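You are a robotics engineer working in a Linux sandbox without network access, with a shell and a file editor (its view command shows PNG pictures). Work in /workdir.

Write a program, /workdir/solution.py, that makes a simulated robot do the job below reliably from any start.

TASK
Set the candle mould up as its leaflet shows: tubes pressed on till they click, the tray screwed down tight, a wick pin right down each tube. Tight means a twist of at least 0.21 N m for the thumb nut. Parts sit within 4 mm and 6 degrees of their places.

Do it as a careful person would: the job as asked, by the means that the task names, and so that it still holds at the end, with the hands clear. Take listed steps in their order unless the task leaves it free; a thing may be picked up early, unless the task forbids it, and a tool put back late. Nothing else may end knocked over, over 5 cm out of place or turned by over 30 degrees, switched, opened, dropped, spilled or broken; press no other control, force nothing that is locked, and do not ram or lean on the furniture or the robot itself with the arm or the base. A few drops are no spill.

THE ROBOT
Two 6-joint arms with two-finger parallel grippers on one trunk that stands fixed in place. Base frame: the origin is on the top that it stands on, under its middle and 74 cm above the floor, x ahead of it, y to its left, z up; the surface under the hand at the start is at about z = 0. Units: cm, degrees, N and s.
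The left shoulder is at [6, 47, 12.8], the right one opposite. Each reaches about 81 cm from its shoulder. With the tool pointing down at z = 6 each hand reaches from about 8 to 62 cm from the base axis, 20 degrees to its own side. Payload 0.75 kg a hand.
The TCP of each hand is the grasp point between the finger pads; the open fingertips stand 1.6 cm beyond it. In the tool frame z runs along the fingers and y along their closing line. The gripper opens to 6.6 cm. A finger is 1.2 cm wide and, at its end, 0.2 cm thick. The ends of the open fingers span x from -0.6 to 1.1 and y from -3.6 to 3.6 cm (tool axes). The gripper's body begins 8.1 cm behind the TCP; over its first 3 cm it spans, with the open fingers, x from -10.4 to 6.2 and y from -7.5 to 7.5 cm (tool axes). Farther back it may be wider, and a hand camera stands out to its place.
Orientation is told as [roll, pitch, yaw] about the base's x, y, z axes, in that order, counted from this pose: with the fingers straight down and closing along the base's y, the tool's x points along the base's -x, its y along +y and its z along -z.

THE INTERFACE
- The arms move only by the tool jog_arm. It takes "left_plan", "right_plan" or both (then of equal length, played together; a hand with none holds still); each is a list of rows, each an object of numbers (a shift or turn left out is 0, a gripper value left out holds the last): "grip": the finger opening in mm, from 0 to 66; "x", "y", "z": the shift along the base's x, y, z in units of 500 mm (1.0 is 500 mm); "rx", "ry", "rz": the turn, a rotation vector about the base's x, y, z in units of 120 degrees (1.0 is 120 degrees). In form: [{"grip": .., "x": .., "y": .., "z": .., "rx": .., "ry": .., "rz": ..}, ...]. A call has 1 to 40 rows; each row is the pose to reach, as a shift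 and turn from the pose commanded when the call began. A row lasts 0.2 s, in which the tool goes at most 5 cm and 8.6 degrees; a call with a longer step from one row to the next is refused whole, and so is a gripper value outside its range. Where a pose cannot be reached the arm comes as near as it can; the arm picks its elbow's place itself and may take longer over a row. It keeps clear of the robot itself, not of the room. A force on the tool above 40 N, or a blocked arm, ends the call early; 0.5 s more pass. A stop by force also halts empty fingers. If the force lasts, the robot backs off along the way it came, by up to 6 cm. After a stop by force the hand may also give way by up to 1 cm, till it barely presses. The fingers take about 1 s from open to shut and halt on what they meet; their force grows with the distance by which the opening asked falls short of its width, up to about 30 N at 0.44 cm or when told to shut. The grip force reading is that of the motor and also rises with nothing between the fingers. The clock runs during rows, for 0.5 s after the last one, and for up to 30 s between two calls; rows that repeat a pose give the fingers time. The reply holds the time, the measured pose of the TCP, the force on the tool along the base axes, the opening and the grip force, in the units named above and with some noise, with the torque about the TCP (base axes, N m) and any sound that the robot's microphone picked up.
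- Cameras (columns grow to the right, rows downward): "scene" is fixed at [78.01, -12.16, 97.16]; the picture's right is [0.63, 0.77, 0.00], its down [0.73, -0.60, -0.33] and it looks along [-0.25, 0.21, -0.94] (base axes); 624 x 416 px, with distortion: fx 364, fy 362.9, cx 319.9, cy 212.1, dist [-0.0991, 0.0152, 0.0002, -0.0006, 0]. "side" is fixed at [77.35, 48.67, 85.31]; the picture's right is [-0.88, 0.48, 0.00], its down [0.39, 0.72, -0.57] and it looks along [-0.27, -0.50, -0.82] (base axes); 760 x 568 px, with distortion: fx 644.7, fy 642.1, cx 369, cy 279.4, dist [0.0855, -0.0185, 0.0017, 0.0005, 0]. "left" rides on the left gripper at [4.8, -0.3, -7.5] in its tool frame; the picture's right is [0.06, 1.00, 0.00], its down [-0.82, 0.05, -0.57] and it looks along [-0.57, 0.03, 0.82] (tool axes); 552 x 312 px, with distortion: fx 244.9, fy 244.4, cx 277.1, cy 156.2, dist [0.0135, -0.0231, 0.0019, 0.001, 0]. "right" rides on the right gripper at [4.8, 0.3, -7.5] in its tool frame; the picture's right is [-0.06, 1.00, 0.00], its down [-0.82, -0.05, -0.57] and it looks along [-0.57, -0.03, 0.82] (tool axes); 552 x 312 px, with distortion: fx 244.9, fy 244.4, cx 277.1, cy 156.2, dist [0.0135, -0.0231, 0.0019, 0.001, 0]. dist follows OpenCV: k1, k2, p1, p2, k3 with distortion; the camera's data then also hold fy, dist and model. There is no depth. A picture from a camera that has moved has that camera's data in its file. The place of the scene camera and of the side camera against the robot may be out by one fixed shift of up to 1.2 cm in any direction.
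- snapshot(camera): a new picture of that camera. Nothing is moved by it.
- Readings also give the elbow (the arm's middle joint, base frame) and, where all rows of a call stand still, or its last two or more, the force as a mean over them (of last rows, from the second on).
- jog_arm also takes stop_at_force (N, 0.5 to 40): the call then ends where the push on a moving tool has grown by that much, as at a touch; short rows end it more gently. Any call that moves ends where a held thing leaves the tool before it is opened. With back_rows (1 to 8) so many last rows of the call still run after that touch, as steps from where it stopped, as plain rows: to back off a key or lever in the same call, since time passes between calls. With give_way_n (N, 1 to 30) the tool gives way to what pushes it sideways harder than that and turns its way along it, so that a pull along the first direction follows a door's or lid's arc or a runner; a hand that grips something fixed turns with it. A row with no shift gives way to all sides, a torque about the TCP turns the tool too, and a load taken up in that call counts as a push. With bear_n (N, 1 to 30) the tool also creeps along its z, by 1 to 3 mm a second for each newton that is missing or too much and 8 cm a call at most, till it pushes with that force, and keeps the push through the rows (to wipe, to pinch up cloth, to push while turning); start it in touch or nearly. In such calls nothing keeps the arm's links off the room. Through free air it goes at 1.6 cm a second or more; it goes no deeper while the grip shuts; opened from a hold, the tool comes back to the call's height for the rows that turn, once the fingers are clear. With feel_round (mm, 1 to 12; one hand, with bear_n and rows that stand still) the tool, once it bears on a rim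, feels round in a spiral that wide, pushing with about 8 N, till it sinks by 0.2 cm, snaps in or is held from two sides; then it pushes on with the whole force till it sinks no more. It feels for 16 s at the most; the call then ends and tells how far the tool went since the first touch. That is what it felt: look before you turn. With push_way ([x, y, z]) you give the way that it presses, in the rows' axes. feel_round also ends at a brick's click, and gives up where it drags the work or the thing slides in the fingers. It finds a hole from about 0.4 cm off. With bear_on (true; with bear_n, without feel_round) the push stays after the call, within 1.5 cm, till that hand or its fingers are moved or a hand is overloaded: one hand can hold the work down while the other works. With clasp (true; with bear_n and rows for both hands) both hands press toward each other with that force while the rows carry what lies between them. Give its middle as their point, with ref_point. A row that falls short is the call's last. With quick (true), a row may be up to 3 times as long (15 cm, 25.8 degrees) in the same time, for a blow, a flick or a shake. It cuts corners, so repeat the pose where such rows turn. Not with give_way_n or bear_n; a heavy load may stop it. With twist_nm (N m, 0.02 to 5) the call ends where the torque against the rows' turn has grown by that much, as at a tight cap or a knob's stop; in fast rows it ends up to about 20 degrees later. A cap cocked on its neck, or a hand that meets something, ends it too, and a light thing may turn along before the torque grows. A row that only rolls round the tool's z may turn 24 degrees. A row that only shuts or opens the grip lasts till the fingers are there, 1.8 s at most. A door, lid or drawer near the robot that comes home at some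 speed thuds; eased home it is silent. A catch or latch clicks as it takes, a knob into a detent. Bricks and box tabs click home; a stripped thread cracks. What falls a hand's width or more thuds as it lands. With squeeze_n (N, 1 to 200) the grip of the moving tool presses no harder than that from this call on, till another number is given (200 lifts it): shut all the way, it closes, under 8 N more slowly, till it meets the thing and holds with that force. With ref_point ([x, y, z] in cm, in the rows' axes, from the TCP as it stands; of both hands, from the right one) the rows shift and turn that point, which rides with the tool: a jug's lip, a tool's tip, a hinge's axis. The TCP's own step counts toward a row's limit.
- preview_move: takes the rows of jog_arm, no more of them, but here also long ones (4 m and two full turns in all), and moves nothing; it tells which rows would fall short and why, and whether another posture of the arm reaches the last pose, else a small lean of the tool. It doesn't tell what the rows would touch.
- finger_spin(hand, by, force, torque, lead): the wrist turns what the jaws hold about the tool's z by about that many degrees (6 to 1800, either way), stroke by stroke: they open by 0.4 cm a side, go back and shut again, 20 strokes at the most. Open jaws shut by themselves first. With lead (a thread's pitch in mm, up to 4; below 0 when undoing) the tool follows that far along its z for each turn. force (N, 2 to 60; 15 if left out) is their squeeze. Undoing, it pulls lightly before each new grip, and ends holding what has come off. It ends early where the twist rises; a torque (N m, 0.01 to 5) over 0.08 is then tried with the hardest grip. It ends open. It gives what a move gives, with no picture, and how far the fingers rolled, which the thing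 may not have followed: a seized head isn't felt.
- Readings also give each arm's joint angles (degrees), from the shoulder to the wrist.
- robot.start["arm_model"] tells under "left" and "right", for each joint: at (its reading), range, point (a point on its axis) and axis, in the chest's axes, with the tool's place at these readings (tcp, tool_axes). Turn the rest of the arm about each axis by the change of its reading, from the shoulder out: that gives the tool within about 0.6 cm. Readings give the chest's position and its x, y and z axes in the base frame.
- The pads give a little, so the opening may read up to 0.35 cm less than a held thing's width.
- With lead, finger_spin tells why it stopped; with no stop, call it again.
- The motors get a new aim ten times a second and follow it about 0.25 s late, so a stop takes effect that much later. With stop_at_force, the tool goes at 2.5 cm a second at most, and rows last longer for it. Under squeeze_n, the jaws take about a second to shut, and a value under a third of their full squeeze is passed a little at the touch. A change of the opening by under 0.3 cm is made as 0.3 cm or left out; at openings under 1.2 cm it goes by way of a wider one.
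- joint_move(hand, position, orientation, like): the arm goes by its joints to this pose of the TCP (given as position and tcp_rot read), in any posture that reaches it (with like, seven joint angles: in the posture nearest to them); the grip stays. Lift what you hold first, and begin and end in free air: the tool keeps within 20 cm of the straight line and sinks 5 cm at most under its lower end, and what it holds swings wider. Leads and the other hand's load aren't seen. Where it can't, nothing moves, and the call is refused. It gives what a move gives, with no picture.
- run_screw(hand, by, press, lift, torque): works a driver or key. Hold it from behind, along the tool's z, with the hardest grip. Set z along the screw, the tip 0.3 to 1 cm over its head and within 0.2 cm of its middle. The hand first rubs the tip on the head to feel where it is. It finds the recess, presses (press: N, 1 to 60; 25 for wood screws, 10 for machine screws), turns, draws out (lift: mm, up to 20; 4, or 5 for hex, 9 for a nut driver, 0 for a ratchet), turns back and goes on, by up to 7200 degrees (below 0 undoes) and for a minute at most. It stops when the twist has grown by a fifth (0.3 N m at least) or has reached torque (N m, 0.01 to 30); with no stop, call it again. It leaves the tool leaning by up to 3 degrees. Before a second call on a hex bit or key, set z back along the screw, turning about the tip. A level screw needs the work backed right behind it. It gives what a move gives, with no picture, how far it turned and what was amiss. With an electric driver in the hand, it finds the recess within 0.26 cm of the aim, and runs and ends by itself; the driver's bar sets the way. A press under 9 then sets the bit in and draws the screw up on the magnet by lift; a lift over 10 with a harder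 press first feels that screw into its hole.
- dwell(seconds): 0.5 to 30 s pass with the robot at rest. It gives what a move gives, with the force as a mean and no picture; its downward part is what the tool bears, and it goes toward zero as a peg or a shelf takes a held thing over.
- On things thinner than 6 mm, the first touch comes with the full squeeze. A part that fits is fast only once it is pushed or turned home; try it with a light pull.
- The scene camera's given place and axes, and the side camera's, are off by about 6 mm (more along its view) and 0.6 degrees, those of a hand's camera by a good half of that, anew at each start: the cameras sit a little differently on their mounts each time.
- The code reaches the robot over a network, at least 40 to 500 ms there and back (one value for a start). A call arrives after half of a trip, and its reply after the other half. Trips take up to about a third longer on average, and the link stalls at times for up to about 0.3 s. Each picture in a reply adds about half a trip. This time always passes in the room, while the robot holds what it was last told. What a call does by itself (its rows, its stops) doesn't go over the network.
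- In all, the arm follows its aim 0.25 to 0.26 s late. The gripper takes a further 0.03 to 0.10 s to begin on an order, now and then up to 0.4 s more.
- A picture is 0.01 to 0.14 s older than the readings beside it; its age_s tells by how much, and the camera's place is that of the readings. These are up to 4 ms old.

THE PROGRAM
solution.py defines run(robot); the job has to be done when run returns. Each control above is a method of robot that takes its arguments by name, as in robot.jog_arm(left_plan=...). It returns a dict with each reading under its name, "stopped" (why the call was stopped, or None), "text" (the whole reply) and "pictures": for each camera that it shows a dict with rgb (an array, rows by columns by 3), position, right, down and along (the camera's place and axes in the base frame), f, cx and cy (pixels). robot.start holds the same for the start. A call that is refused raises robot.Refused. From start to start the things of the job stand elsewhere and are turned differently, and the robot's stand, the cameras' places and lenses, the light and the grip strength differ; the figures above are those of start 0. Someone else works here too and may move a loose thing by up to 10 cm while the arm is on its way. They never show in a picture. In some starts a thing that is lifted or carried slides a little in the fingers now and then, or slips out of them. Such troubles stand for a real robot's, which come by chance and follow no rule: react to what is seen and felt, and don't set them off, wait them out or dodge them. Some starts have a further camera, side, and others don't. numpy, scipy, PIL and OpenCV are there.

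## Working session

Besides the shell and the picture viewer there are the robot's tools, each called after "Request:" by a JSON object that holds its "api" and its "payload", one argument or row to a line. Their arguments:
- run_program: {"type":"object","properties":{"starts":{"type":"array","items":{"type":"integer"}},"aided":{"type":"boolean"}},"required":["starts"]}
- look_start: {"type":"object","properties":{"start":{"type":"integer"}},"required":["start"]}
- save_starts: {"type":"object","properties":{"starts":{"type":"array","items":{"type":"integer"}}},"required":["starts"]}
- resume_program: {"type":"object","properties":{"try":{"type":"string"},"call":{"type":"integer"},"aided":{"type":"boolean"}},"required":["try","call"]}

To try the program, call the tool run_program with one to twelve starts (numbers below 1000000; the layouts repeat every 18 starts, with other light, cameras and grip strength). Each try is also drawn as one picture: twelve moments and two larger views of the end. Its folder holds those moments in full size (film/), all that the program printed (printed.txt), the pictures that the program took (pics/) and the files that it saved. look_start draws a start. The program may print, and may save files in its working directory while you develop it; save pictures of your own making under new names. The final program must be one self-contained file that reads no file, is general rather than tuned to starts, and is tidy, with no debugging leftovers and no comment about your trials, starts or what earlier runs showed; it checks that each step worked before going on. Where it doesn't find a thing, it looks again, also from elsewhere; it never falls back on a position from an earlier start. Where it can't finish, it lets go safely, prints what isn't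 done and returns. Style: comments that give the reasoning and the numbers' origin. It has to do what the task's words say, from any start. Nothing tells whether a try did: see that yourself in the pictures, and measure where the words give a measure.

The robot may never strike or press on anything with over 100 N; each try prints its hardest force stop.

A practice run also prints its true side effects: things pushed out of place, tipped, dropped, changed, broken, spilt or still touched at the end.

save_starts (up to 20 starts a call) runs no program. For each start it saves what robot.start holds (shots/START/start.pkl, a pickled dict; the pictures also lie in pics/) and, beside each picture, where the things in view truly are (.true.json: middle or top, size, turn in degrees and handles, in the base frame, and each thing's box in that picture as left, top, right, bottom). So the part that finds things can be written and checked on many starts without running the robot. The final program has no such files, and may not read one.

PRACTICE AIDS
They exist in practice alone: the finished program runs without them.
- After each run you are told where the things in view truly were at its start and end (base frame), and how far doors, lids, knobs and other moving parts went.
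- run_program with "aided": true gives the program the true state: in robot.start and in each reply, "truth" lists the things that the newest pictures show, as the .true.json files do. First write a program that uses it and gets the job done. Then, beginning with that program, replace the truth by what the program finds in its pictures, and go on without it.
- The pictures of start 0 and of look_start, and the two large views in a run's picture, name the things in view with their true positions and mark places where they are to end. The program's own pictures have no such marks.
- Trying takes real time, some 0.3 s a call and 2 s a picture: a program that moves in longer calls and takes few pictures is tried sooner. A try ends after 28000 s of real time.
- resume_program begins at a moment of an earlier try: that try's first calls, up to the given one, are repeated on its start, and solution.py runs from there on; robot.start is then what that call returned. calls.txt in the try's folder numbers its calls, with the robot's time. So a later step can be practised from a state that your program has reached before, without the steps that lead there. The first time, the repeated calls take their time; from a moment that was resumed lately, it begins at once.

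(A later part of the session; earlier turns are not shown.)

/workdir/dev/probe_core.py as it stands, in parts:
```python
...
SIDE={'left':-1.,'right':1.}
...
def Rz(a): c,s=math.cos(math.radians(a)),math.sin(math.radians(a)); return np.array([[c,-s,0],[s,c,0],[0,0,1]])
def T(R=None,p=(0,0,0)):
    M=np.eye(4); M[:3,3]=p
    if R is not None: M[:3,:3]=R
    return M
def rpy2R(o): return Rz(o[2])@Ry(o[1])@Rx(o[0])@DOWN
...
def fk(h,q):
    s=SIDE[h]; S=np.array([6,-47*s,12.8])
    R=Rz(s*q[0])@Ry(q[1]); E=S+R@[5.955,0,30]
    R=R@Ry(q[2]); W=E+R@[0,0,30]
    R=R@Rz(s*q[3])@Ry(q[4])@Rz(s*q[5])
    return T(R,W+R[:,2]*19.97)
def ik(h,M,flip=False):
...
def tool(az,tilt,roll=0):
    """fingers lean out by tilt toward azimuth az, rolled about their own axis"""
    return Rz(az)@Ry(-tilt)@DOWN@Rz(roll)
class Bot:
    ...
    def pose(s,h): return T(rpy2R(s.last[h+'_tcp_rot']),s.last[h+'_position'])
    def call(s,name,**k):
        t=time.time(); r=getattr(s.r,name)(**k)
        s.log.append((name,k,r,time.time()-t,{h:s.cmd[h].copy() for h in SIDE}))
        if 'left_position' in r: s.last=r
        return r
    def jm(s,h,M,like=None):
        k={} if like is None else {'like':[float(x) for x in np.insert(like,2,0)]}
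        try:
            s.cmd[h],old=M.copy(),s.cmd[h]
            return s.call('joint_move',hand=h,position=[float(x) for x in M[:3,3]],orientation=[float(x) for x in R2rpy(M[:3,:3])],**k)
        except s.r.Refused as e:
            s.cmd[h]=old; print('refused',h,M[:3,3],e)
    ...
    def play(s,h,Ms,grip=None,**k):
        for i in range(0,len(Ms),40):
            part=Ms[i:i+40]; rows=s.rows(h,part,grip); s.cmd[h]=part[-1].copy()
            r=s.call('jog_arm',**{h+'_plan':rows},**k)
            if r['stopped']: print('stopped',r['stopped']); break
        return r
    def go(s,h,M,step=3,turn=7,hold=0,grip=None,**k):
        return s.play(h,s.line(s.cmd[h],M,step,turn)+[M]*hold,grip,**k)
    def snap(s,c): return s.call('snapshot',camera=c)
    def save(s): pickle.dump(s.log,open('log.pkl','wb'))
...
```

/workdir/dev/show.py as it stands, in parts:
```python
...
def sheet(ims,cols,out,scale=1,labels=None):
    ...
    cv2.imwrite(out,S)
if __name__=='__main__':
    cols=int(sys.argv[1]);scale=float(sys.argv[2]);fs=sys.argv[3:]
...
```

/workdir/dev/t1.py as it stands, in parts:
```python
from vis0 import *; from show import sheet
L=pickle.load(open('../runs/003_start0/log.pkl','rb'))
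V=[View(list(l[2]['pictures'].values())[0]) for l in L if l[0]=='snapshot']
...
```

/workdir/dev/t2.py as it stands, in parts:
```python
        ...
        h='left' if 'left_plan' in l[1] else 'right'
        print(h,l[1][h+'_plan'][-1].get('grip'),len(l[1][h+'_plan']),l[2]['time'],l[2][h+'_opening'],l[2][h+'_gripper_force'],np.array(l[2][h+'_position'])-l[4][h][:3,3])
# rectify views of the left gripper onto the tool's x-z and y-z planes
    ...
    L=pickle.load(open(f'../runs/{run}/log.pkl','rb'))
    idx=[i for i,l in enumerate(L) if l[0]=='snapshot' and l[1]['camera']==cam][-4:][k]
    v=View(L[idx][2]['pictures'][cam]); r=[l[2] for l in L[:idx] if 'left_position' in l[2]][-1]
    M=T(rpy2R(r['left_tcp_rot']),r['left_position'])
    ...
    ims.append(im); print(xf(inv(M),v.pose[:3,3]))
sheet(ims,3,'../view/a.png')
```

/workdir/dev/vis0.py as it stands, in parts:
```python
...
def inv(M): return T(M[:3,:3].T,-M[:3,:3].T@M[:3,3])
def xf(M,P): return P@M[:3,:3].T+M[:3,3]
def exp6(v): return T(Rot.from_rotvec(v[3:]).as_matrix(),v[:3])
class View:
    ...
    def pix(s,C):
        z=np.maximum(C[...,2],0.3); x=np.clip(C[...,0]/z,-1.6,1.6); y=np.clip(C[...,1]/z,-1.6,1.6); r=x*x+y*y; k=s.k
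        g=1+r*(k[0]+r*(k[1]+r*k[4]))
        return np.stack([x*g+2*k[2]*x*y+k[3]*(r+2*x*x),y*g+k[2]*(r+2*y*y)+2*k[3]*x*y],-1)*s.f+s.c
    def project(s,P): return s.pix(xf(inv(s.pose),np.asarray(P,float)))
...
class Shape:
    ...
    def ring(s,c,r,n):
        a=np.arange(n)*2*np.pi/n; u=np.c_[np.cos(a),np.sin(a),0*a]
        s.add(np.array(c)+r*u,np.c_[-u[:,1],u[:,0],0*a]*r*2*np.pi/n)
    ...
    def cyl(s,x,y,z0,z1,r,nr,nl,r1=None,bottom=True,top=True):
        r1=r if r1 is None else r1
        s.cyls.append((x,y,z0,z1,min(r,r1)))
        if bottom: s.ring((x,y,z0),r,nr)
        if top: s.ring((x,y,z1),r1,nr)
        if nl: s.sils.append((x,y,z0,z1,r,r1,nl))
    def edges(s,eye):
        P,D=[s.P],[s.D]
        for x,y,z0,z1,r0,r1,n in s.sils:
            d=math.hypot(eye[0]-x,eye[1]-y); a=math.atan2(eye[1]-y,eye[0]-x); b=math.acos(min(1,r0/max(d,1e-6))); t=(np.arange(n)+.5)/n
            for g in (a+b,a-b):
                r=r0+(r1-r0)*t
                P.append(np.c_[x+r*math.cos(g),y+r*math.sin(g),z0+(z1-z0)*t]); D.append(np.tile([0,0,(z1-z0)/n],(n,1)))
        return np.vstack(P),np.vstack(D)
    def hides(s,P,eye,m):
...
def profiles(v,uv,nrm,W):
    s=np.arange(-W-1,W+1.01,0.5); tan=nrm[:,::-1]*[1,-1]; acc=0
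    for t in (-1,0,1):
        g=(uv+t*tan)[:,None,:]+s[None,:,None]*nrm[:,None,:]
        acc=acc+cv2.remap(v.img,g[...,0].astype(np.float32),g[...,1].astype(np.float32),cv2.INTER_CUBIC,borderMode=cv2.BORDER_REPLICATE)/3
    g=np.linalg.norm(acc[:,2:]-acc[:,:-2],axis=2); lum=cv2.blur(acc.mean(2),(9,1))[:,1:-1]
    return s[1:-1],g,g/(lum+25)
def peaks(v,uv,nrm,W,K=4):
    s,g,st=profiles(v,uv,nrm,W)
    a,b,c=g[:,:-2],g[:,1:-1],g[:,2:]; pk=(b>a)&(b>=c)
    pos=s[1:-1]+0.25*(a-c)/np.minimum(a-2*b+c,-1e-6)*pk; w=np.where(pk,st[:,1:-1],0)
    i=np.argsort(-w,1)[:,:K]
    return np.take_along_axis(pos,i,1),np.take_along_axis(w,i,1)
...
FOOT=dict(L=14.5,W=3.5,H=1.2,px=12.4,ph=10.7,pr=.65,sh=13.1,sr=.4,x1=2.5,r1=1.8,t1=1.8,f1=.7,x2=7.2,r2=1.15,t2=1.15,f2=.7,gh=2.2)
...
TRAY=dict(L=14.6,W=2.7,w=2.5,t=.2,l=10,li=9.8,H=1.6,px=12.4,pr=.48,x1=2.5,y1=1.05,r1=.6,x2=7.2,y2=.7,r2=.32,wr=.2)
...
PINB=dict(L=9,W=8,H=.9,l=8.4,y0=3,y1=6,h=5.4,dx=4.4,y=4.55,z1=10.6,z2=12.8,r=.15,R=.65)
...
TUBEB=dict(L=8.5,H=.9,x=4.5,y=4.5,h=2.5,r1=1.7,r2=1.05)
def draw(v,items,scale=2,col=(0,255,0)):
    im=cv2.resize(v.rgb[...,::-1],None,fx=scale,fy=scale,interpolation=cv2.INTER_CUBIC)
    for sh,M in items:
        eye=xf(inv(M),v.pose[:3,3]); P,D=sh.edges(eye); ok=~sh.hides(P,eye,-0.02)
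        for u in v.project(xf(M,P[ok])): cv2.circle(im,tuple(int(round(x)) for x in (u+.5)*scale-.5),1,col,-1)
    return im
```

View /workdir/view/a.png

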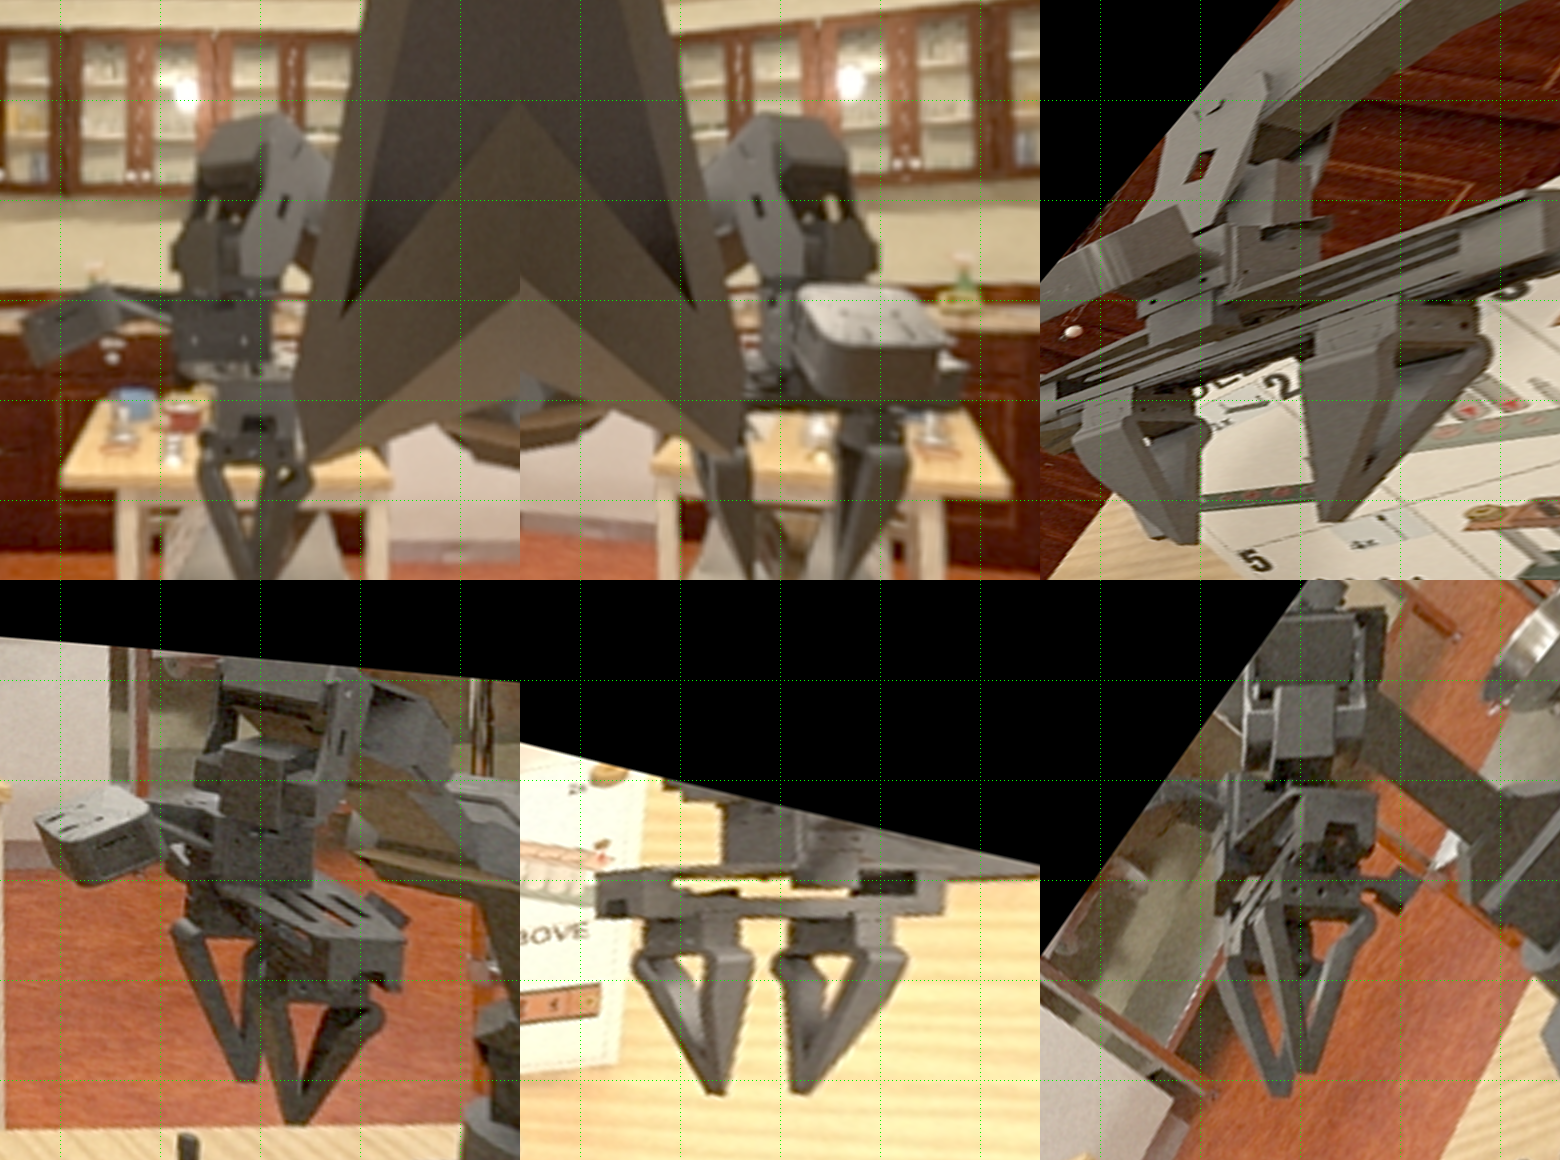

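```bash
cd /workdir/dev; cat > ba0.py <<'EOF'
from vis0 import *; from show import sheet
import scipy.sparse as sp
MOUNT={h:T(Rot.from_matrix(np.array([[.06*g,1,0],[-.82,.05*g,-.57],[-.57,.03*g,.82]]).T).as_matrix(),[4.8,-.3*g,-7.5]) for h,g in (('left',1),('right',-1))}
def finger_mask(v,h,op,grow=7):
    m=np.zeros(v.rgb.shape[:2],np.uint8)
    for g in (-1,1):
        P=np.array([[1.25,0,1.6],[.4,0,1.35],[-2.6,.3,-6],[-2.6,9,-6],[2.9,9,-4.6],[2.9,.6,-4.6],[2.7,2.9,-4.0]],float); P[:,1]=g*(P[:,1]+op/2)
        uv=v.pix(xf(inv(MOUNT[h]),P))
        cv2.fillPoly(m,[cv2.convexHull(uv[[0,1,2,5,6]].astype(np.int32))],1); cv2.fillPoly(m,[cv2.convexHull(uv[2:6].astype(np.int32))],1)
    return cv2.dilate(m,np.ones((2*grow+1,)*2,np.uint8))>0
def load(run,cams=('left','right')):
    L=pickle.load(open(f'/workdir/runs/{run}/log.pkl','rb')); out=[]; last=L[0][2]
    for l in L:
        if 'left_position' in l[2]: last=l[2]
        if l[0]=='snapshot':
            c=l[1]['camera']
            if c in cams:
                v=View(l[2]['pictures'][c]); v.cam=c; v.read=last
                if c in SIDE: v.mask=finger_mask(v,c,last[c+'_opening'])
                out.append(v)
    return L,out
def samples(v,objs,k,sh):
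    M=objs[k]['M']; eye=xf(inv(M),v.pose[:3,3]); P,D=sh.edges(eye); W=xf(M,P)
    C=xf(inv(v.pose),W); uv=v.pix(C); d=v.project(xf(M,P+D*.01))-uv; ln=np.linalg.norm(d,axis=1)*100
    H,Wd=v.rgb.shape[:2]
    ok=(C[:,2]>2)&(uv[:,0]>4)&(uv[:,0]<Wd-5)&(uv[:,1]>4)&(uv[:,1]<H-5)&(ln>.2)&(np.abs(C[:,0])<1.5*C[:,2])
    if v.mask is not None: ok[ok]=~v.mask[uv[ok,1].astype(int),uv[ok,0].astype(int)]
    ok&=~sh.hides(P,eye,-0.02)
    for j,o in enumerate(objs):
        if j!=k and ok.any(): ok[ok]=~o['sh'].hides(xf(inv(o['M']),W[ok]),xf(inv(o['M']),v.pose[:3,3]),0.1)
    i=np.nonzero(ok)[0]
    return i,uv[i],d[i,::-1]*[1,-1]/(ln[i,None]/100),np.minimum(ln[i]/3,1),eye
def coarse(v,objs,R=24):
    S=[samples(v,objs,k,o['sh']) for k,o in enumerate(objs) if o.get('use',1) and v.i in o.get('views',[v.i])]
    uv=np.vstack([s[1] for s in S]); n=np.vstack([s[2] for s in S]); w=np.concatenate([s[3] for s in S])
    if len(uv)<10: return
    s,g,st=profiles(v,uv,n,R*1.5); st=np.minimum(st,.15); st=cv2.GaussianBlur(st,(0,0),sigmaX=2.5,sigmaY=.01)
    best=None
    for rot in (-3,-2,-1,0,1,2,3):
        a=np.arange(-R,R+1,1.5); du,dv=[x.ravel() for x in np.meshgrid(a,a)]
        r=np.radians(rot)*((uv-v.c)[:,::-1]*[-1,1]*n).sum(1)
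        o=n[:,:1]*du+n[:,1:]*dv+r[:,None]; sc=(np.take_along_axis(st,np.clip(((o-s[0])*2+.5).astype(int),0,len(s)-1),1)*w[:,None]).sum(0)
        j=sc.argmax()
        if best is None or sc[j]>best[0]: best=(sc[j],du[j],dv[j],rot)
    v.pose=v.pose@exp6(np.array([0,0,0,best[2]/v.f[1],-best[1]/v.f[0],-np.radians(best[3])]))
def ba(V,objs,sig,free_dims=(),campr=(1,.06)):
    cols={}; n=0
    for v in V: cols[id(v)]=n; n+=6
    for k,o in enumerate(objs): cols[k]=n; n+=6
    for key in free_dims: cols[key]=n; n+=1
    H=np.zeros((n,n)); b=np.zeros(n); stats=[]
    pert={(nm,d):o['fn']({**o['d'],d:o['d'][d]+.01}) for o in objs for nm,d in free_dims if nm==o['name']}
    for v in V:
        tot=0;good=0
        for k,o in enumerate(objs):
            if not o.get('use',1) or v.i not in o.get('views',[v.i]): continue
            i,uv,nr,w,eye=samples(v,objs,k,o['sh'])
            if len(i)<5: continue
            pos,st=peaks(v,uv,nr,max(3,int(sig*2.5)))
            lik=np.minimum(st,.2)*np.exp(-.5*(pos/sig)**2); j=lik.argmax(1); r=pos[np.arange(len(j)),j]; l=lik.max(1)
            tot+=w.sum(); good+=(w*((np.abs(r)<1)&(l>.02))).sum()
            w=w*l/(l+.04)*l/(lik.sum(1)+1e-9)/(1+(r/sig)**2)/.25
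            P=o['sh'].edges(eye)[0][i]; W=xf(o['M'],P); C=xf(inv(v.pose),W)
            G=np.stack([((v.pix(C+e*1e-3)-uv)*nr).sum(1)*1e3 for e in np.eye(3)],1); Gw=G@v.pose[:3,:3].T; Go=Gw@o['M'][:3,:3]
            J=[-G,-np.cross(C,G),Go,np.cross(P,Go)]; ix=list(range(cols[id(v)],cols[id(v)]+6))+list(range(cols[k],cols[k]+6))
            for key in free_dims:
                if key[0]==o['name']: J.append((((pert[key].edges(eye)[0][i]-P)*Go).sum(1)*100)[:,None]); ix.append(cols[key])
            J=np.hstack(J); H[np.ix_(ix,ix)]+=J.T@(J*w[:,None]); b[ix]+=J.T@(w*r)
        stats.append(good/max(tot,1)); v.tot=tot
    def prior(c,E,s):
        e=np.r_[E[:3,3],Rot.from_matrix(E[:3,:3]).as_rotvec()]; w=1/np.array(s)**2
        H[range(c,c+6),range(c,c+6)]+=w; b[c:c+6]+=w*e
    for v in V: prior(cols[id(v)],inv(v.pose)@v.given,[campr[0]]*3+[campr[1]]*3)
    for k,o in enumerate(objs): prior(cols[k],inv(o['M'])@o['M0'],o['s'])
    for key in free_dims: H[cols[key],cols[key]]+=25
    x=np.linalg.solve(H,b); Cv=np.linalg.inv(H)
    for v in V: c=cols[id(v)]; v.pose=v.pose@exp6(x[c:c+6]); v.cov=Cv[c:c+6,c:c+6]
    for k,o in enumerate(objs): o['M']=o['M']@exp6(x[cols[k]:cols[k]+6])
    for nm,d in free_dims: next(o for o in objs if o['name']==nm)['d'][d]+=x[cols[(nm,d)]]
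    for o in objs: o['sh']=o['fn'](o['d'])
    return np.array(stats)
def obj(name,fn,d,M,s=(.04,.04,1e-3,1e-4,1e-4,.005),**k): return dict(name=name,fn=fn,d=d,sh=fn(d),M=M,M0=M.copy(),s=s,**k)
def tube_shape(d):
    s=Shape(); s.cyl(0,0,-4.75,4.75,d['r'],32,20)
    for z in (-4.75,4.75): s.ring((0,0,z),d['ri'],32)
    return s
if __name__=='__main__':
    L,V=load('003_start0')
    for i,v in enumerate(V): v.i=i
    FOOT.update(px=12.6,x1=2.6,x2=7.6,r1=1.65,t1=1.65,r2=1.,t2=1.,gh=2.1); TRAY.update(px=12.6,x1=2.6,x2=7.6); TUBEB.update(r1=1.55,r2=.9)
    objs=[obj('foot',foot_shape,FOOT,T(Rz(88),(41.3,5.1,0))),obj('tray',tray_shape,TRAY,T(Rz(81),(55.4,4.7,0)),views=range(5)),obj('tray',tray_shape,TRAY,T(Rz(79),(56.2,3.6,0)),views=range(5,20)),
      obj('pinb',pinboard_shape,PINB,T(Rz(76),(47.2,32.6,0))),obj('tubeb',tubeboard_shape,TUBEB,T(Rz(99),(50.5,-21.9,0)))]
    for o in objs[1:3]: o['sh'].boxes=o['sh'].boxes
    import vis0
    for v in V: coarse(v,[o for o in objs if v.i in o.get('views',[v.i])])
    def step(sig,fd=()):
        out=[]
        return ba(V,objs,sig,fd)
    _s=samples
    def samples(v,objs,k,sh):
        sub=[o for o in objs if v.i in o.get('views',[v.i])]
        return _s(v,sub,[id(o) for o in sub].index(id(objs[k])),sh)
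    for sig in (4,4,3,3): print(step(sig))
    fd=[('foot',k) for k in FOOT if k not in('L','W')]+[('tray',k) for k in TRAY if k not in('L',)]+[('pinb',k) for k in PINB if k not in('L','dx')]+[('tubeb',k) for k in TUBEB if k not in('L',)]
    for sig in (3,3,3,2,2,2,1.5,1.5,1,1,1,1): st=step(sig,fd)
    print(st)
    for d in (FOOT,TRAY,PINB,TUBEB): print({k:round(float(x),2) for k,x in d.items()})
    for v in V: print(v.cam,v.pose[:3,3]-v.given[:3,3],Rot.from_matrix(v.pose[:3,:3]@v.given[:3,:3].T).as_rotvec(degrees=True),np.sqrt(np.diag(v.cov))[:3])
    sheet([draw(V[i],[(o['sh'],o['M']) for o in objs if i in o.get('views',[i])]) for i in (1,2,4,7,10,14,16,17)],2,'../view/a.png',0.8)
EOF
python3 ba0.py
```

```text
[0.53 0.44 0.53 0.47 0.37 0.41 0.61 0.58 0.51 0.45 0.54 0.59 0.46 0.34 0.35 0.46 0.42 0.45]
[0.63 0.52 0.59 0.54 0.42 0.51 0.74 0.68 0.7  0.58 0.58 0.6  0.48 0.43 0.43 0.6  0.54 0.58]
[0.67 0.61 0.6  0.59 0.47 0.52 0.77 0.72 0.77 0.63 0.62 0.66 0.48 0.48 0.51 0.61 0.6  0.69]
[0.66 0.63 0.62 0.56 0.48 0.54 0.79 0.72 0.77 0.63 0.63 0.73 0.52 0.5  0.52 0.6  0.61 0.7 ]
[0.9  0.89 0.9  0.71 0.81 0.86 0.96 0.9  0.92 0.86 0.85 0.85 0.74 0.71 0.72 0.93 0.91 0.93]
{'L': 14.5, 'W': 3.5, 'H': 1.26, 'px': 13.14, 'ph': 10.94, 'pr': 0.69, 'sh': 12.94, 'sr': 0.38, 'x1': 2.83, 'r1': 1.75, 't1': 1.63, 'f1': 0.72, 'x2': 7.86, 'r2': 1.1, 't2': 0.98, 'f2': 0.98, 'gh': 2.35}
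{'L': 14.6, 'W': 2.69, 'w': 2.68, 't': -0.19, 'l': 10.03, 'li': 10.03, 'H': 1.3, 'px': 13.0, 'pr': 0.32, 'x1': 2.84, 'y1': 1.19, 'r1': 0.56, 'x2': 7.86, 'y2': 0.81, 'r2': 0.22, 'wr': 0.06}
{'L': 9.0, 'W': 8.0, 'H': 0.72, 'l': 8.41, 'y0': 2.98, 'y1': 5.98, 'h': 5.27, 'dx': 4.4, 'y': 4.66, 'z1': 10.65, 'z2': 12.73, 'r': 0.16, 'R': 0.61}
{'L': 8.5, 'H': 0.65, 'x': 4.52, 'y': 4.54, 'h': 2.22, 'r1': 1.68, 'r2': 0.98}
left [ 0.11 -0.08  0.  ] [ 0.71 -1.22 -0.94] [0.04 0.02 0.02]
left [-0.01 -0.24  0.02] [ 0.62 -1.31 -0.78] [0.04 0.03 0.02]
left [ 0.05 -0.19 -0.09] [ 0.61 -1.31 -0.57] [0.05 0.03 0.02]
left [-0.14 -0.11 -0.41] [-0.04 -1.72 -0.39] [0.05 0.03 0.02]
left [ 0.32  0.37 -0.39] [-0.66 -0.84 -2.05] [0.04 0.03 0.02]
left [ 0.33  0.17 -0.21] [-0.03 -0.8  -2.13] [0.04 0.03 0.02]
left [ 0.11 -0.22  0.19] [ 2.   -0.79 -0.84] [0.04 0.04 0.03]
left [ 0.14 -0.11  0.12] [ 1.57 -0.98 -1.14] [0.03 0.03 0.03]
left [ 0.14 -0.17  0.09] [ 1.72 -0.95 -1.09] [0.03 0.03 0.02]
left [ 0.1  -0.11 -0.03] [ 0.79 -1.26 -0.93] [0.03 0.02 0.02]
left [ 0.05 -0.01  0.  ] [ 0.76 -1.31 -1.41] [0.03 0.02 0.02]
right [-0.2  -0.6   0.26] [0.96 1.72 1.04] [0.08 0.08 0.04]
right [-0.31  0.22  0.11] [-0.98  1.08  0.03] [0.06 0.05 0.04]
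right [-0.1  -0.65 -0.07] [1.37 1.09 0.5 ] [0.05 0.03 0.03]
right [-0.05 -0.73  0.01] [1.17 1.24 0.68] [0.05 0.03 0.02]
right [-0.1  -0.78  0.22] [0.13 1.69 1.05] [0.03 0.02 0.02]
right [-0.1  -0.82  0.02] [-0.03  1.33  0.76] [0.03 0.02 0.02]
right [-0.15 -0.79 -0.24] [-0.21  1.02  0.23] [0.03 0.02 0.02]
```

View /workdir/view/a.png

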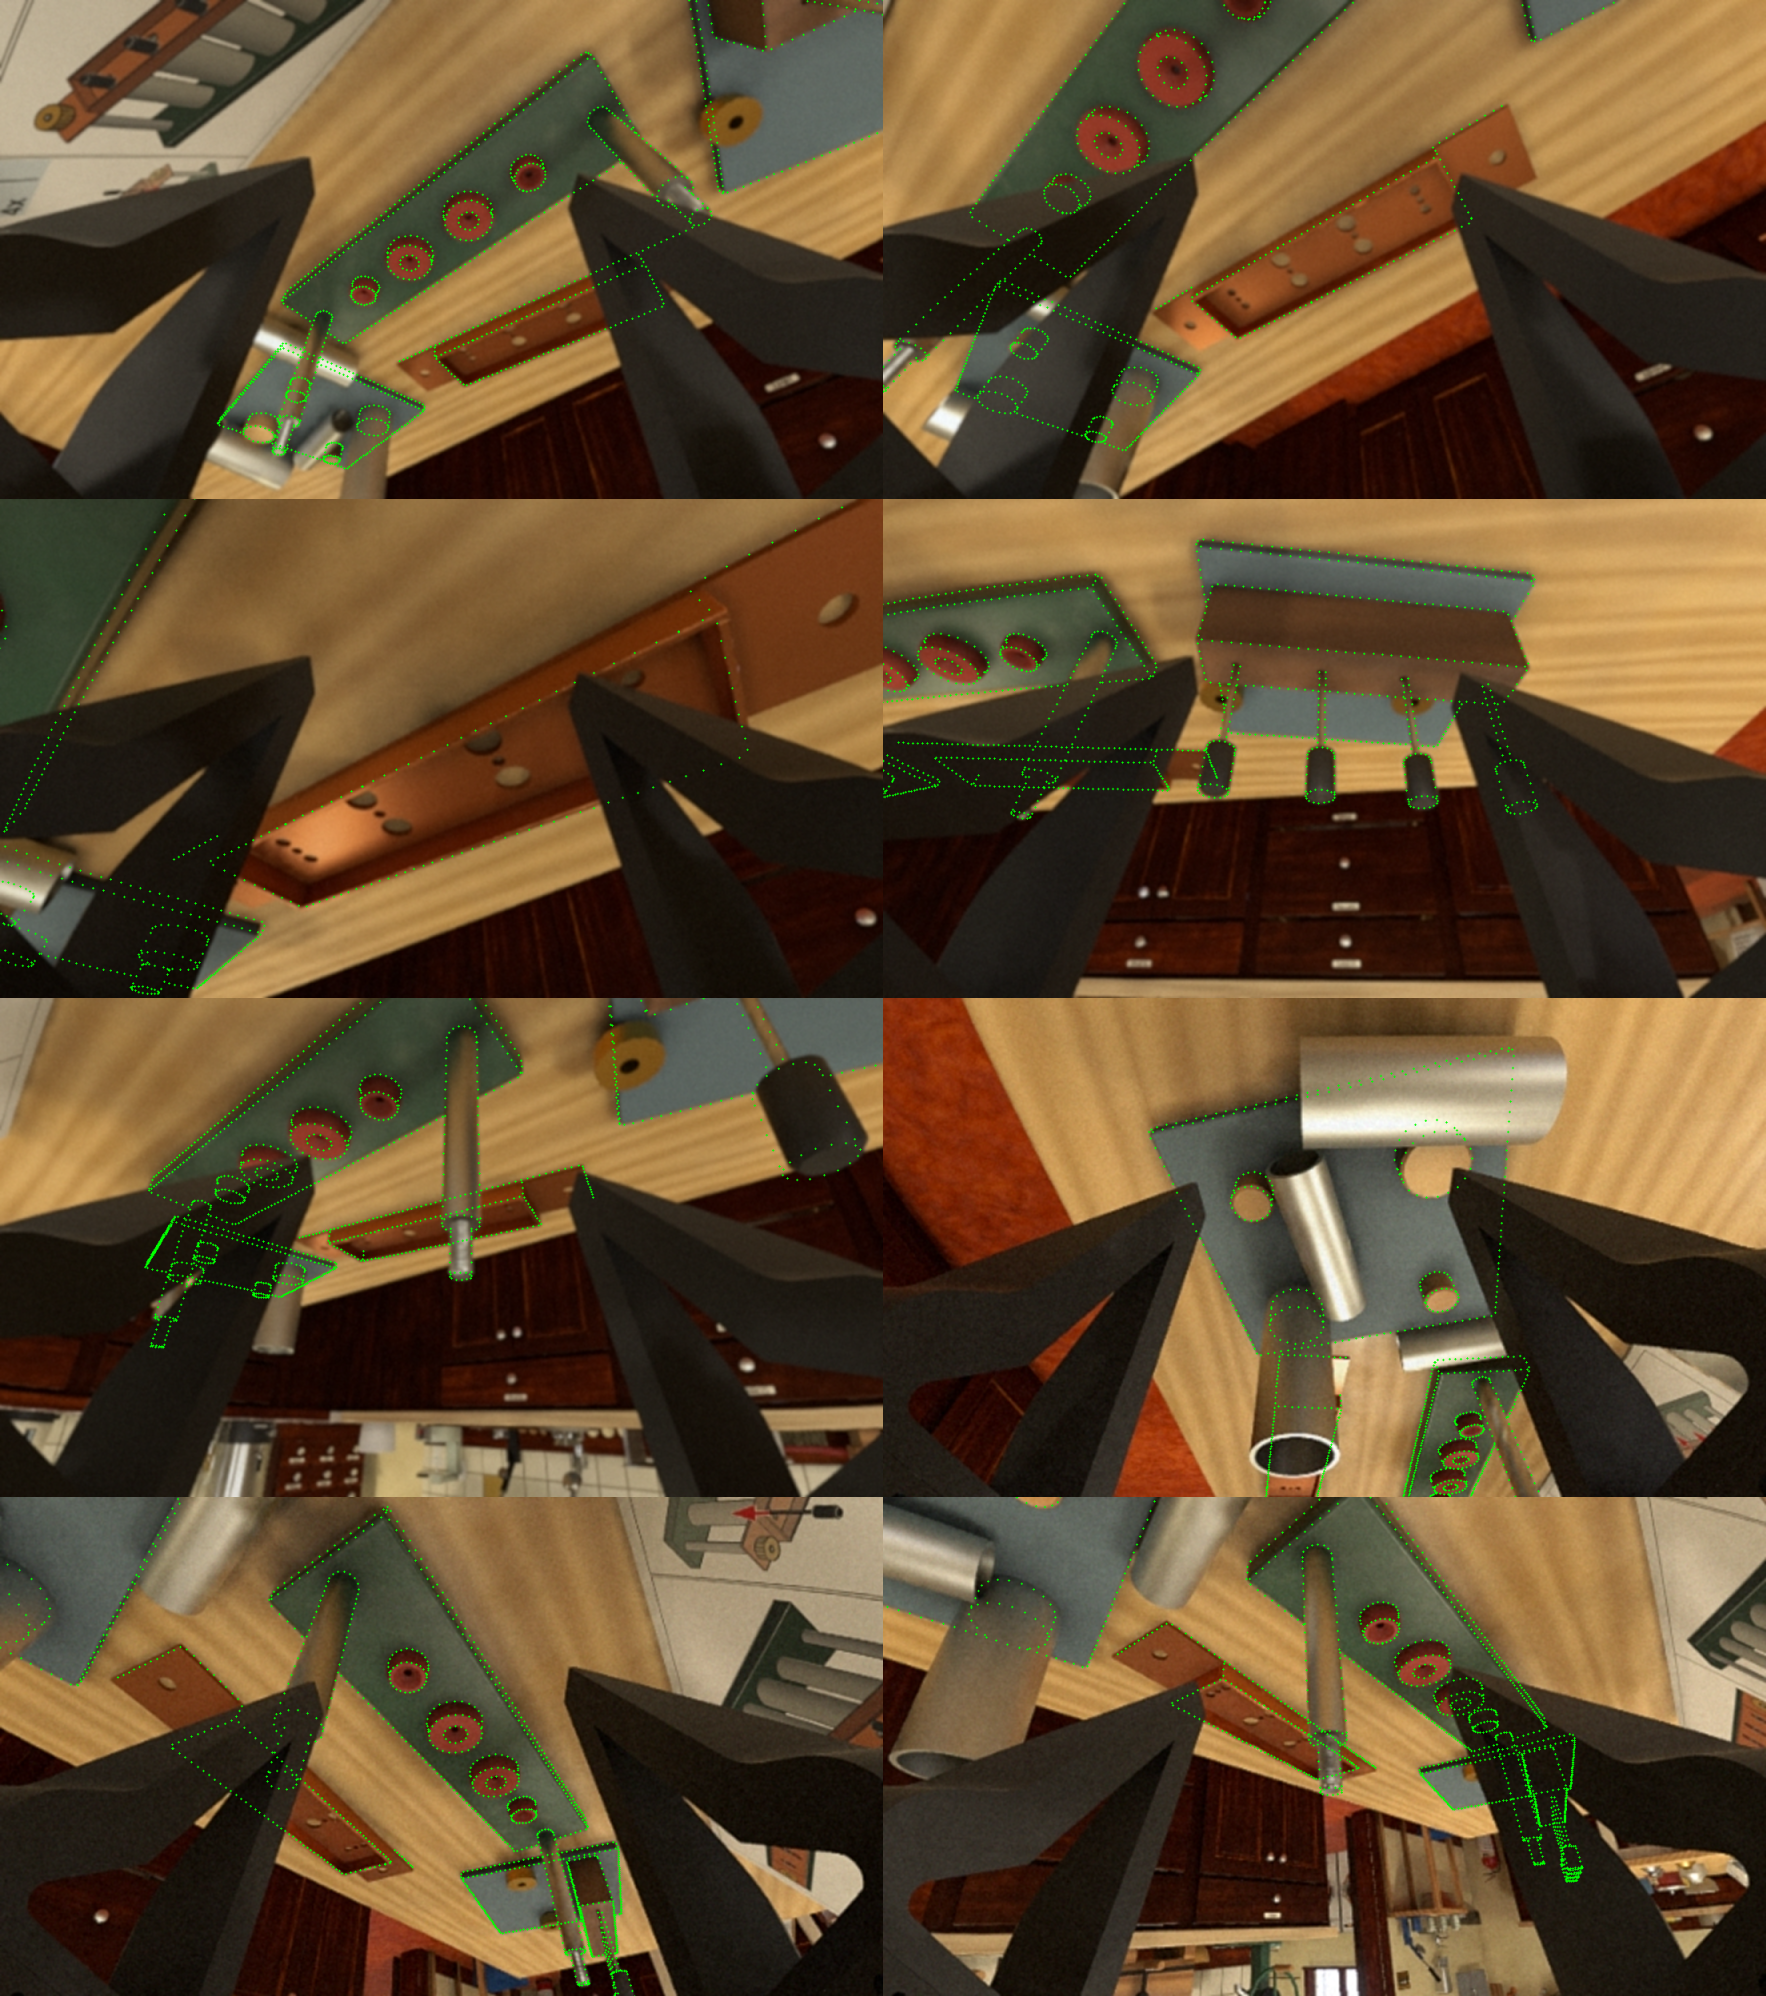

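```bash
cd /workdir/dev; cat > p3.py <<'EOF'
def run(robot):
    b=Bot(robot)
    try:
        F=[t for t in robot.start['truth'] if 'foot' in t['name']][0]; c=np.array(F['centre'])
        b.go('right',T(tool(0,0),[35,-42,28]))
        h='left'
        M=T(tool(-60,15),c*[1,1,0]+[-3,12,17]); q0=ik(h,M); print(q0)
        b.go(h,T(M[:3,:3],M[:3,3]+[0,0,6])); b.go(h,M,hold=2); b.snap(h)
        for j in range(6):
            a=(.5,.25,.25,.6,.6,.8)[j]
            for k in (3,4,5,4,3,2,1,0,-1,-3,-2,-1,0,1,0):
                q=q0.copy(); q[j]+=a*k
                b.play(h,[fk(h,q)]*2); b.snap(h)
        for k in range(4): b.call('dwell',seconds=3); b.snap(h)
    finally: b.save()
EOF
cat probe_core.py p3.py > ../solution.py
```

```text
(no output)
```

Request:
{"api": "run_program", "payload": {
  "starts": [0,11],
  "aided": true
}}

```text
start 0: the program ran to its end; ended at 124 s after 192 calls; force stops 0; side effects: none; picture: runs/005_start0/film.png
truly, at the start (base frame, cm): candle mould foot middle [41.3, 5.1, 6.6], turned 88.0 degrees; pouring tray middle [55.4, 4.7, 0.8], turned 81.0 degrees; wick pin middle [41.2, 27.4, 6.9], turned 76.0 degrees; wick pin middle [42.3, 31.7, 6.9], turned 76.0 degrees; wick pin middle [43.3, 35.9, 6.9], turned 76.0 degrees; wick pin middle [44.4, 40.2, 6.9], turned 76.0 degrees; slim mould tube middle [52.3, -23.0, 2.3], turned 12.0 degrees; stout mould tube middle [54.3, -16.7, 5.7], turned 99.0 degrees; stout mould tube middle [48.0, -30.6, 3.0], turned 87.0 degrees; slim mould tube middle [42.7, -12.9, 1.4], turned 99.0 degrees; thumb nut middle [46.9, 23.8, 1.7], turned -101.0 degrees; thumb nut middle [48.9, 36.8, 1.7], turned -84.0 degrees; candle mould leaflet middle [19.3, 10.2, 13.3],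 turned 90.0 degrees; tube board middle [50.5, -21.9, 1.3], turned 99.0 degrees; wick pin board middle [47.2, 32.6, 2.7], turned 76.0 degrees
truly, at the end (base frame, cm): candle mould foot middle [41.3, 5.1, 6.6], turned 88.0 degrees; pouring tray middle [55.4, 4.7, 0.8], turned 81.0 degrees; wick pin middle [41.2, 27.4, 6.9], turned 76.0 degrees; wick pin middle [42.3, 31.7, 6.9], turned 76.0 degrees; wick pin middle [43.3, 35.9, 6.9], turned 76.0 degrees; wick pin middle [44.4, 40.2, 6.9], turned 76.0 degrees; slim mould tube middle [52.3, -23.0, 2.3], turned 12.0 degrees; stout mould tube middle [54.3, -16.7, 5.7], turned 99.0 degrees; stout mould tube middle [48.0, -30.6, 3.0], turned 87.0 degrees; slim mould tube middle [42.7, -12.9, 1.4], turned 99.0 degrees; thumb nut middle [46.9, 23.8, 1.7], turned -101.0 degrees; thumb nut middle [48.9, 36.8, 1.7], turned -84.0 degrees; candle mould leaflet middle [19.3, 10.2, 13.3], turned 90.0 degrees; wick pin board middle [47.2, 32.6, 2.7], turned 76.0 degrees; tube board middle [50.5, -21.9, 1.3], turned 99.0 degrees
[ 40.55   7.11  93.53   5.44  65.27 -21.12]

start 11: the program ran to its end; ended at 113 s after 192 calls; force stops 0; side effects: none; picture: runs/005_start11/film.png
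truly, at the start (base frame, cm): candle mould foot middle [43.6, 5.5, 6.6], turned 81.0 degrees; pouring tray middle [57.5, 4.1, 0.8], turned 89.0 degrees; wick pin middle [46.8, 27.2, 6.9], turned 90.0 degrees; wick pin middle [46.8, 31.6, 6.9], turned 90.0 degrees; wick pin middle [46.8, 36.0, 6.9], turned 90.0 degrees; wick pin middle [46.8, 40.4, 6.9], turned 90.0 degrees; slim mould tube middle [55.4, -35.6, 1.4], turned 88.0 degrees; stout mould tube middle [57.6, -14.6, 3.0], turned -124.0 degrees; stout mould tube middle [43.6, -29.4, 2.9], turned 4.0 degrees; slim mould tube middle [50.9, -20.9, 2.3], turned 80.0 degrees; thumb nut middle [56.7, 33.4, 1.7], turned -154.0 degrees; thumb nut middle [60.2, 25.0, 1.2], turned -129.0 degrees; candle mould leaflet middle [23.6, 3.4, 13.3], turned 94.0 degrees; tube board middle [51.6, -22.3, 1.3], turned 89.0 degrees; wick pin board middle [51.4, 33.7, 2.7], turned 90.0 degrees
truly, at the end (base frame, cm): candle mould foot middle [43.6, 5.5, 6.6], turned 81.0 degrees; pouring tray middle [57.5, 4.1, 0.8], turned 89.0 degrees; wick pin middle [46.8, 27.2, 6.9], turned 90.0 degrees; wick pin middle [46.8, 31.6, 6.9], turned 90.0 degrees; wick pin middle [46.8, 36.0, 6.9], turned 90.0 degrees; wick pin middle [46.8, 40.4, 6.9], turned 90.0 degrees; slim mould tube middle [55.4, -35.6, 1.4], turned 88.0 degrees; stout mould tube middle [57.6, -14.6, 3.0], turned -124.0 degrees; stout mould tube middle [43.6, -29.4, 2.9], turned 4.0 degrees; slim mould tube middle [50.9, -20.9, 2.3], turned 80.0 degrees; thumb nut middle [56.7, 33.4, 1.7], turned -154.0 degrees; thumb nut middle [60.2, 25.0, 1.2], turned -129.0 degrees; candle mould leaflet middle [23.6, 3.4, 13.3], turned 94.0 degrees; wick pin board middle [51.4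, 33.7, 2.7], turned 90.0 degrees; tube board middle [51.6, -22.3, 1.3], turned 89.0 degrees
[ 38.01   9.97  89.68   6.06  66.52 -23.73]
```

```bash
cd /workdir/dev; cat > t3.py <<'EOF'
from ba0 import *
FOOT.update(H=1.4,px=13.1,ph=11.05,pr=.7,sh=13.1,sr=.39,x1=2.83,x2=7.86,r1=1.75,t1=1.63,r2=1.1,t2=.98,gh=2.5,f1=.72,f2=.72)
PINB.update(y=4.6,R=.63,z1=10.75); TRAY.update(px=13.1,x1=2.83,x2=7.86,y1=1.19,y2=.81,r1=.6,r2=.3)
def truth_objs(r):
    o=[]
    for t in r['truth']:
        M=T(Rz(t['yaw']),t['centre'][:2]+[0])
        if 'foot' in t['name']: o.append(obj('foot',foot_shape,FOOT,M))
        if 'pin board' in t['name']: o.append(obj('pinb',pinboard_shape,PINB,M))
        if 'tray' in t['name']: o.append(obj('tray',tray_shape,TRAY,M))
    return o
if __name__=='__main__':
  for run in ('005_start0','005_start11'):
    L,V=load(run); objs=truth_objs(L[0][2]); h='left'
    for i,v in enumerate(V): v.i=i
    cmds=[l[4][h] for l in L if l[0]=='snapshot']
    coarse(V[0],objs)
    for sig in (4,3,2,1.5,1,1): ba(V[:1],objs,sig)
    for o in objs: o['M0']=o['M']; o['s']=(1e-4,)*6
    for a,v in zip(V,V[1:]):
        v.pose=a.pose@inv(a.given)@v.given
        for sig in (3,2,1.5,1,1): ba([v],objs,sig)
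    out=[]
    for v,c in zip(V,cmds):
        r=v.read; Mr=T(rpy2R(r[h+'_tcp_rot']),r[h+'_position'])
        m=inv(fk(h,ik(h,T(rpy2R(V[0].read[h+'_tcp_rot']),V[0].read[h+'_position']))))@V[0].given
        out.append((ik(h,c),ik(h,v.given@inv(m)),ik(h,v.pose@inv(m)),np.array(r[h+'_joint angles'])[[0,1,3,4,5,6]]))
    pickle.dump(out,open(f'{run}.pkl','wb'))
    out=np.array(out); print(run,'true-read',out[0,2]-out[0,1],'read-cmd',out[0,1]-out[0,0],'fk',out[0,1]-out[0,3])
    for j in range(6):
        s=out[1+15*j:16+15*j]; print(j,'cmd ',s[:,0,j]-out[0,0,j]); print('  read',s[:,1,j]-out[0,0,j]); print('  t-r ',s[:,2,j]-s[:,1,j])
    print(out[-5:,1]-out[-5:,0])
EOF
python3 t3.py
```

```text
005_start0 true-read [ 0.79  0.46 -0.99 -1.68  0.21  0.17] read-cmd [-0.66  0.45 -0.42  1.25  1.08 -1.15] fk [-0.01  0.06 -0.09 -0.    0.05  0.03]
0 cmd  [ 1.5  2.   2.5  2.   1.5  1.   0.5  0.  -0.5 -1.5 -1.  -0.5  0.   0.5  0. ]
  read [ 0.77  1.25  1.9   1.42  1.04  0.51 -0.03 -0.51 -0.96 -1.86 -1.72 -1.17 -0.68 -0.14 -0.37]
  t-r  [0.74 0.79 0.75 0.77 0.81 0.8  0.81 0.84 0.78 0.78 0.73 0.75 0.8  0.81 0.81]
1 cmd  [ 0.75  1.    1.25  1.    0.75  0.5   0.25 -0.   -0.25 -0.75 -0.5  -0.25 -0.    0.25 -0.  ]
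  read [0.43 0.52 0.67 0.68 0.72 0.72 0.73 0.71 0.69 0.59 0.57 0.55 0.54 0.53 0.52]
  t-r  [0.37 0.35 0.38 0.37 0.39 0.42 0.41 0.39 0.39 0.4  0.38 0.38 0.38 0.38 0.38]
2 cmd  [ 0.75  1.    1.25  1.    0.75  0.5   0.25  0.   -0.25 -0.75 -0.5  -0.25  0.    0.25  0.  ]
  read [ 0.29  0.48  0.83  0.85  0.83  0.81  0.33  0.1  -0.19 -0.84 -0.84 -0.81 -0.51 -0.2  -0.21]
  t-r  [-0.86 -0.82 -0.82 -0.84 -0.84 -0.84 -0.8  -0.93 -0.92 -0.99 -0.99 -1.03 -1.   -1.04 -1.03]
3 cmd  [ 1.8  2.4  3.   2.4  1.8  1.2  0.6 -0.  -0.6 -1.8 -1.2 -0.6 -0.   0.6 -0. ]
  read [ 3.03  3.42  3.98  3.98  3.21  2.75  1.91  1.42  0.97 -0.3  -0.15  0.77  1.1   1.56  1.57]
  t-r  [-1.71 -1.71 -1.69 -1.7  -1.69 -1.7  -1.67 -1.68 -1.68 -1.66 -1.66 -1.65 -1.67 -1.7  -1.68]
4 cmd  [ 1.8  2.4  3.   2.4  1.8  1.2  0.6 -0.  -0.6 -1.8 -1.2 -0.6 -0.   0.6 -0. ]
  read [ 2.47  3.16  3.73  3.38  3.05  2.55  1.58  1.26  0.95 -0.51 -0.48  0.18  0.91  1.55  1.18]
  t-r  [0.06 0.03 0.1  0.09 0.04 0.03 0.18 0.1  0.09 0.14 0.16 0.22 0.11 0.07 0.14]
5 cmd  [ 2.4  3.2  4.   3.2  2.4  1.6  0.8  0.  -0.8 -2.4 -1.6 -0.8  0.   0.8  0. ]
  read [ 1.1   2.05  2.26  2.25  1.21  0.76 -0.36 -0.84 -1.42 -3.07 -2.53 -2.39 -1.73 -0.57 -0.9 ]
  t-r  [0.14 0.17 0.16 0.17 0.16 0.15 0.16 0.18 0.11 0.08 0.11 0.15 0.18 0.18 0.13]
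[[-0.63  0.27 -0.18  1.29  0.95 -0.9 ]
 [-0.65  0.24 -0.1   1.3   0.92 -0.9 ]
 [-0.66  0.23 -0.06  1.31  0.87 -0.92]
 [-0.67  0.23 -0.05  1.32  0.86 -0.91]
 [-0.68  0.21 -0.03  1.33  0.84 -0.92]]
005_start11 true-read [-0.7   0.17  0.04  2.17  0.07 -0.91] read-cmd [-0.61  0.99 -0.53  1.27  1.38 -0.92] fk [ 0.    0.06 -0.05  0.03 -0.   -0.05]
0 cmd  [ 1.5  2.   2.5  2.   1.5  1.   0.5 -0.  -0.5 -1.5 -1.  -0.5 -0.   0.5 -0. ]
  read [ 0.47  1.26  1.63  1.32  0.76  0.44  0.02 -0.6  -1.13 -2.   -1.77 -1.26 -0.99 -0.32 -0.51]
  t-r  [-0.79 -0.76 -0.73 -0.76 -0.73 -0.69 -0.79 -0.67 -0.73 -0.77 -0.71 -0.72 -0.71 -0.7  -0.71]
1 cmd  [ 0.75  1.    1.25  1.    0.75  0.5   0.25  0.   -0.25 -0.75 -0.5  -0.25  0.    0.25  0.  ]
  read [0.78 0.76 0.76 0.78 0.78 0.79 0.75 0.75 0.79 0.78 0.69 0.68 0.67 0.67 0.74]
  t-r  [0.16 0.16 0.19 0.2  0.21 0.22 0.23 0.24 0.17 0.16 0.23 0.24 0.23 0.22 0.18]
2 cmd  [ 0.75  1.    1.25  1.    0.75  0.5   0.25  0.   -0.25 -0.75 -0.5  -0.25  0.    0.25  0.  ]
  read [-0.15  0.33  0.4   0.36  0.24  0.18  0.03 -0.31 -0.49 -1.31 -1.31 -1.27 -0.58 -0.52 -0.54]
  t-r  [ 0.05  0.1   0.07  0.14  0.16  0.09  0.16 -0.05 -0.01 -0.04 -0.   -0.01  0.05 -0.02 -0.03]
3 cmd  [ 1.8  2.4  3.   2.4  1.8  1.2  0.6  0.  -0.6 -1.8 -1.2 -0.6  0.   0.6  0. ]
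  read [ 2.68  3.53  4.41  3.95  3.55  2.74  2.28  1.52  1.03 -0.28  0.17  0.55  1.21  1.62  1.62]
  t-r  [2.21 2.21 2.23 2.32 2.25 2.22 2.17 2.2  2.2  2.25 2.22 2.19 2.17 2.22 2.2 ]
4 cmd  [ 1.8  2.4  3.   2.4  1.8  1.2  0.6  0.  -0.6 -1.8 -1.2 -0.6  0.   0.6  0. ]
  read [3.07 3.73 4.15 4.15 3.71 2.88 2.56 1.94 1.39 0.03 0.28 0.98 1.07 1.79 1.95]
  t-r  [ 0.03  0.05 -0.01 -0.02 -0.04  0.09  0.15  0.1   0.19  0.01 -0.01 -0.03  0.08  0.14  0.11]
5 cmd  [ 2.4  3.2  4.   3.2  2.4  1.6  0.8 -0.  -0.8 -2.4 -1.6 -0.8 -0.   0.8 -0. ]
  read [ 1.1   2.26  2.29  2.29  1.21  0.34 -0.14 -0.85 -1.74 -3.3  -2.99 -2.09 -1.2  -0.43 -0.87]
  t-r  [-0.82 -0.92 -0.84 -0.84 -0.87 -0.87 -0.93 -0.95 -0.9  -0.96 -1.04 -0.93 -0.93 -0.99 -0.88]
[[-0.72  0.42 -0.44  1.32  1.4  -0.87]
 [-0.71  0.4  -0.4   1.32  1.36 -0.87]
 [-0.7   0.37 -0.36  1.33  1.32 -0.88]
 [-0.69  0.37 -0.37  1.33  1.31 -0.87]
 [-0.69  0.36 -0.35  1.33  1.28 -0.88]]
```

```bash
cd /workdir/dev; cat > p4.py <<'EOF'
def run(robot):
    b=Bot(robot)
    try:
        h='left'
        b.go(h,T(tool(0,0),[38,30,28]))
        M=T(tool(-30,50,0),[50,15,26]); q0=ik(h,M); print(q0)
        b.jm(h,M,q0)
        def show(tag):
            e=b.pose(h); out.append((tag,b.cmd[h].copy(),e,b.last[h+'_contact_force'],b.last['time']))
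        out=[]
        show('jm')
        for k in range(5): b.play(h,[M]); show('zero')
        for ax in range(3):
            for k in list(range(1,16))+list(range(14,-1,-1)):
                N=M.copy(); N[ax,3]+=.05*k; b.play(h,[N]); show('ax%d'%ax)
        for j in (0,1,2):
            for k in list(range(1,16))+list(range(14,-1,-1)):
                q=q0.copy(); q[j]+=(.05,.15,.1)[j]*k; b.play(h,[fk(h,q)]); show('j%d'%j)
        for k in range(6):
            N=M.copy(); N[:3,3]+=[1,1,1]; b.play(h,[N,M,M]); show('back')
        for k in range(4): b.jm(h,M,q0); show('jm')
        pickle.dump(out,open('out.pkl','wb'))
    finally: b.save()
EOF
cat probe_core.py p4.py > ../solution.py
```

```text
(no output)
```

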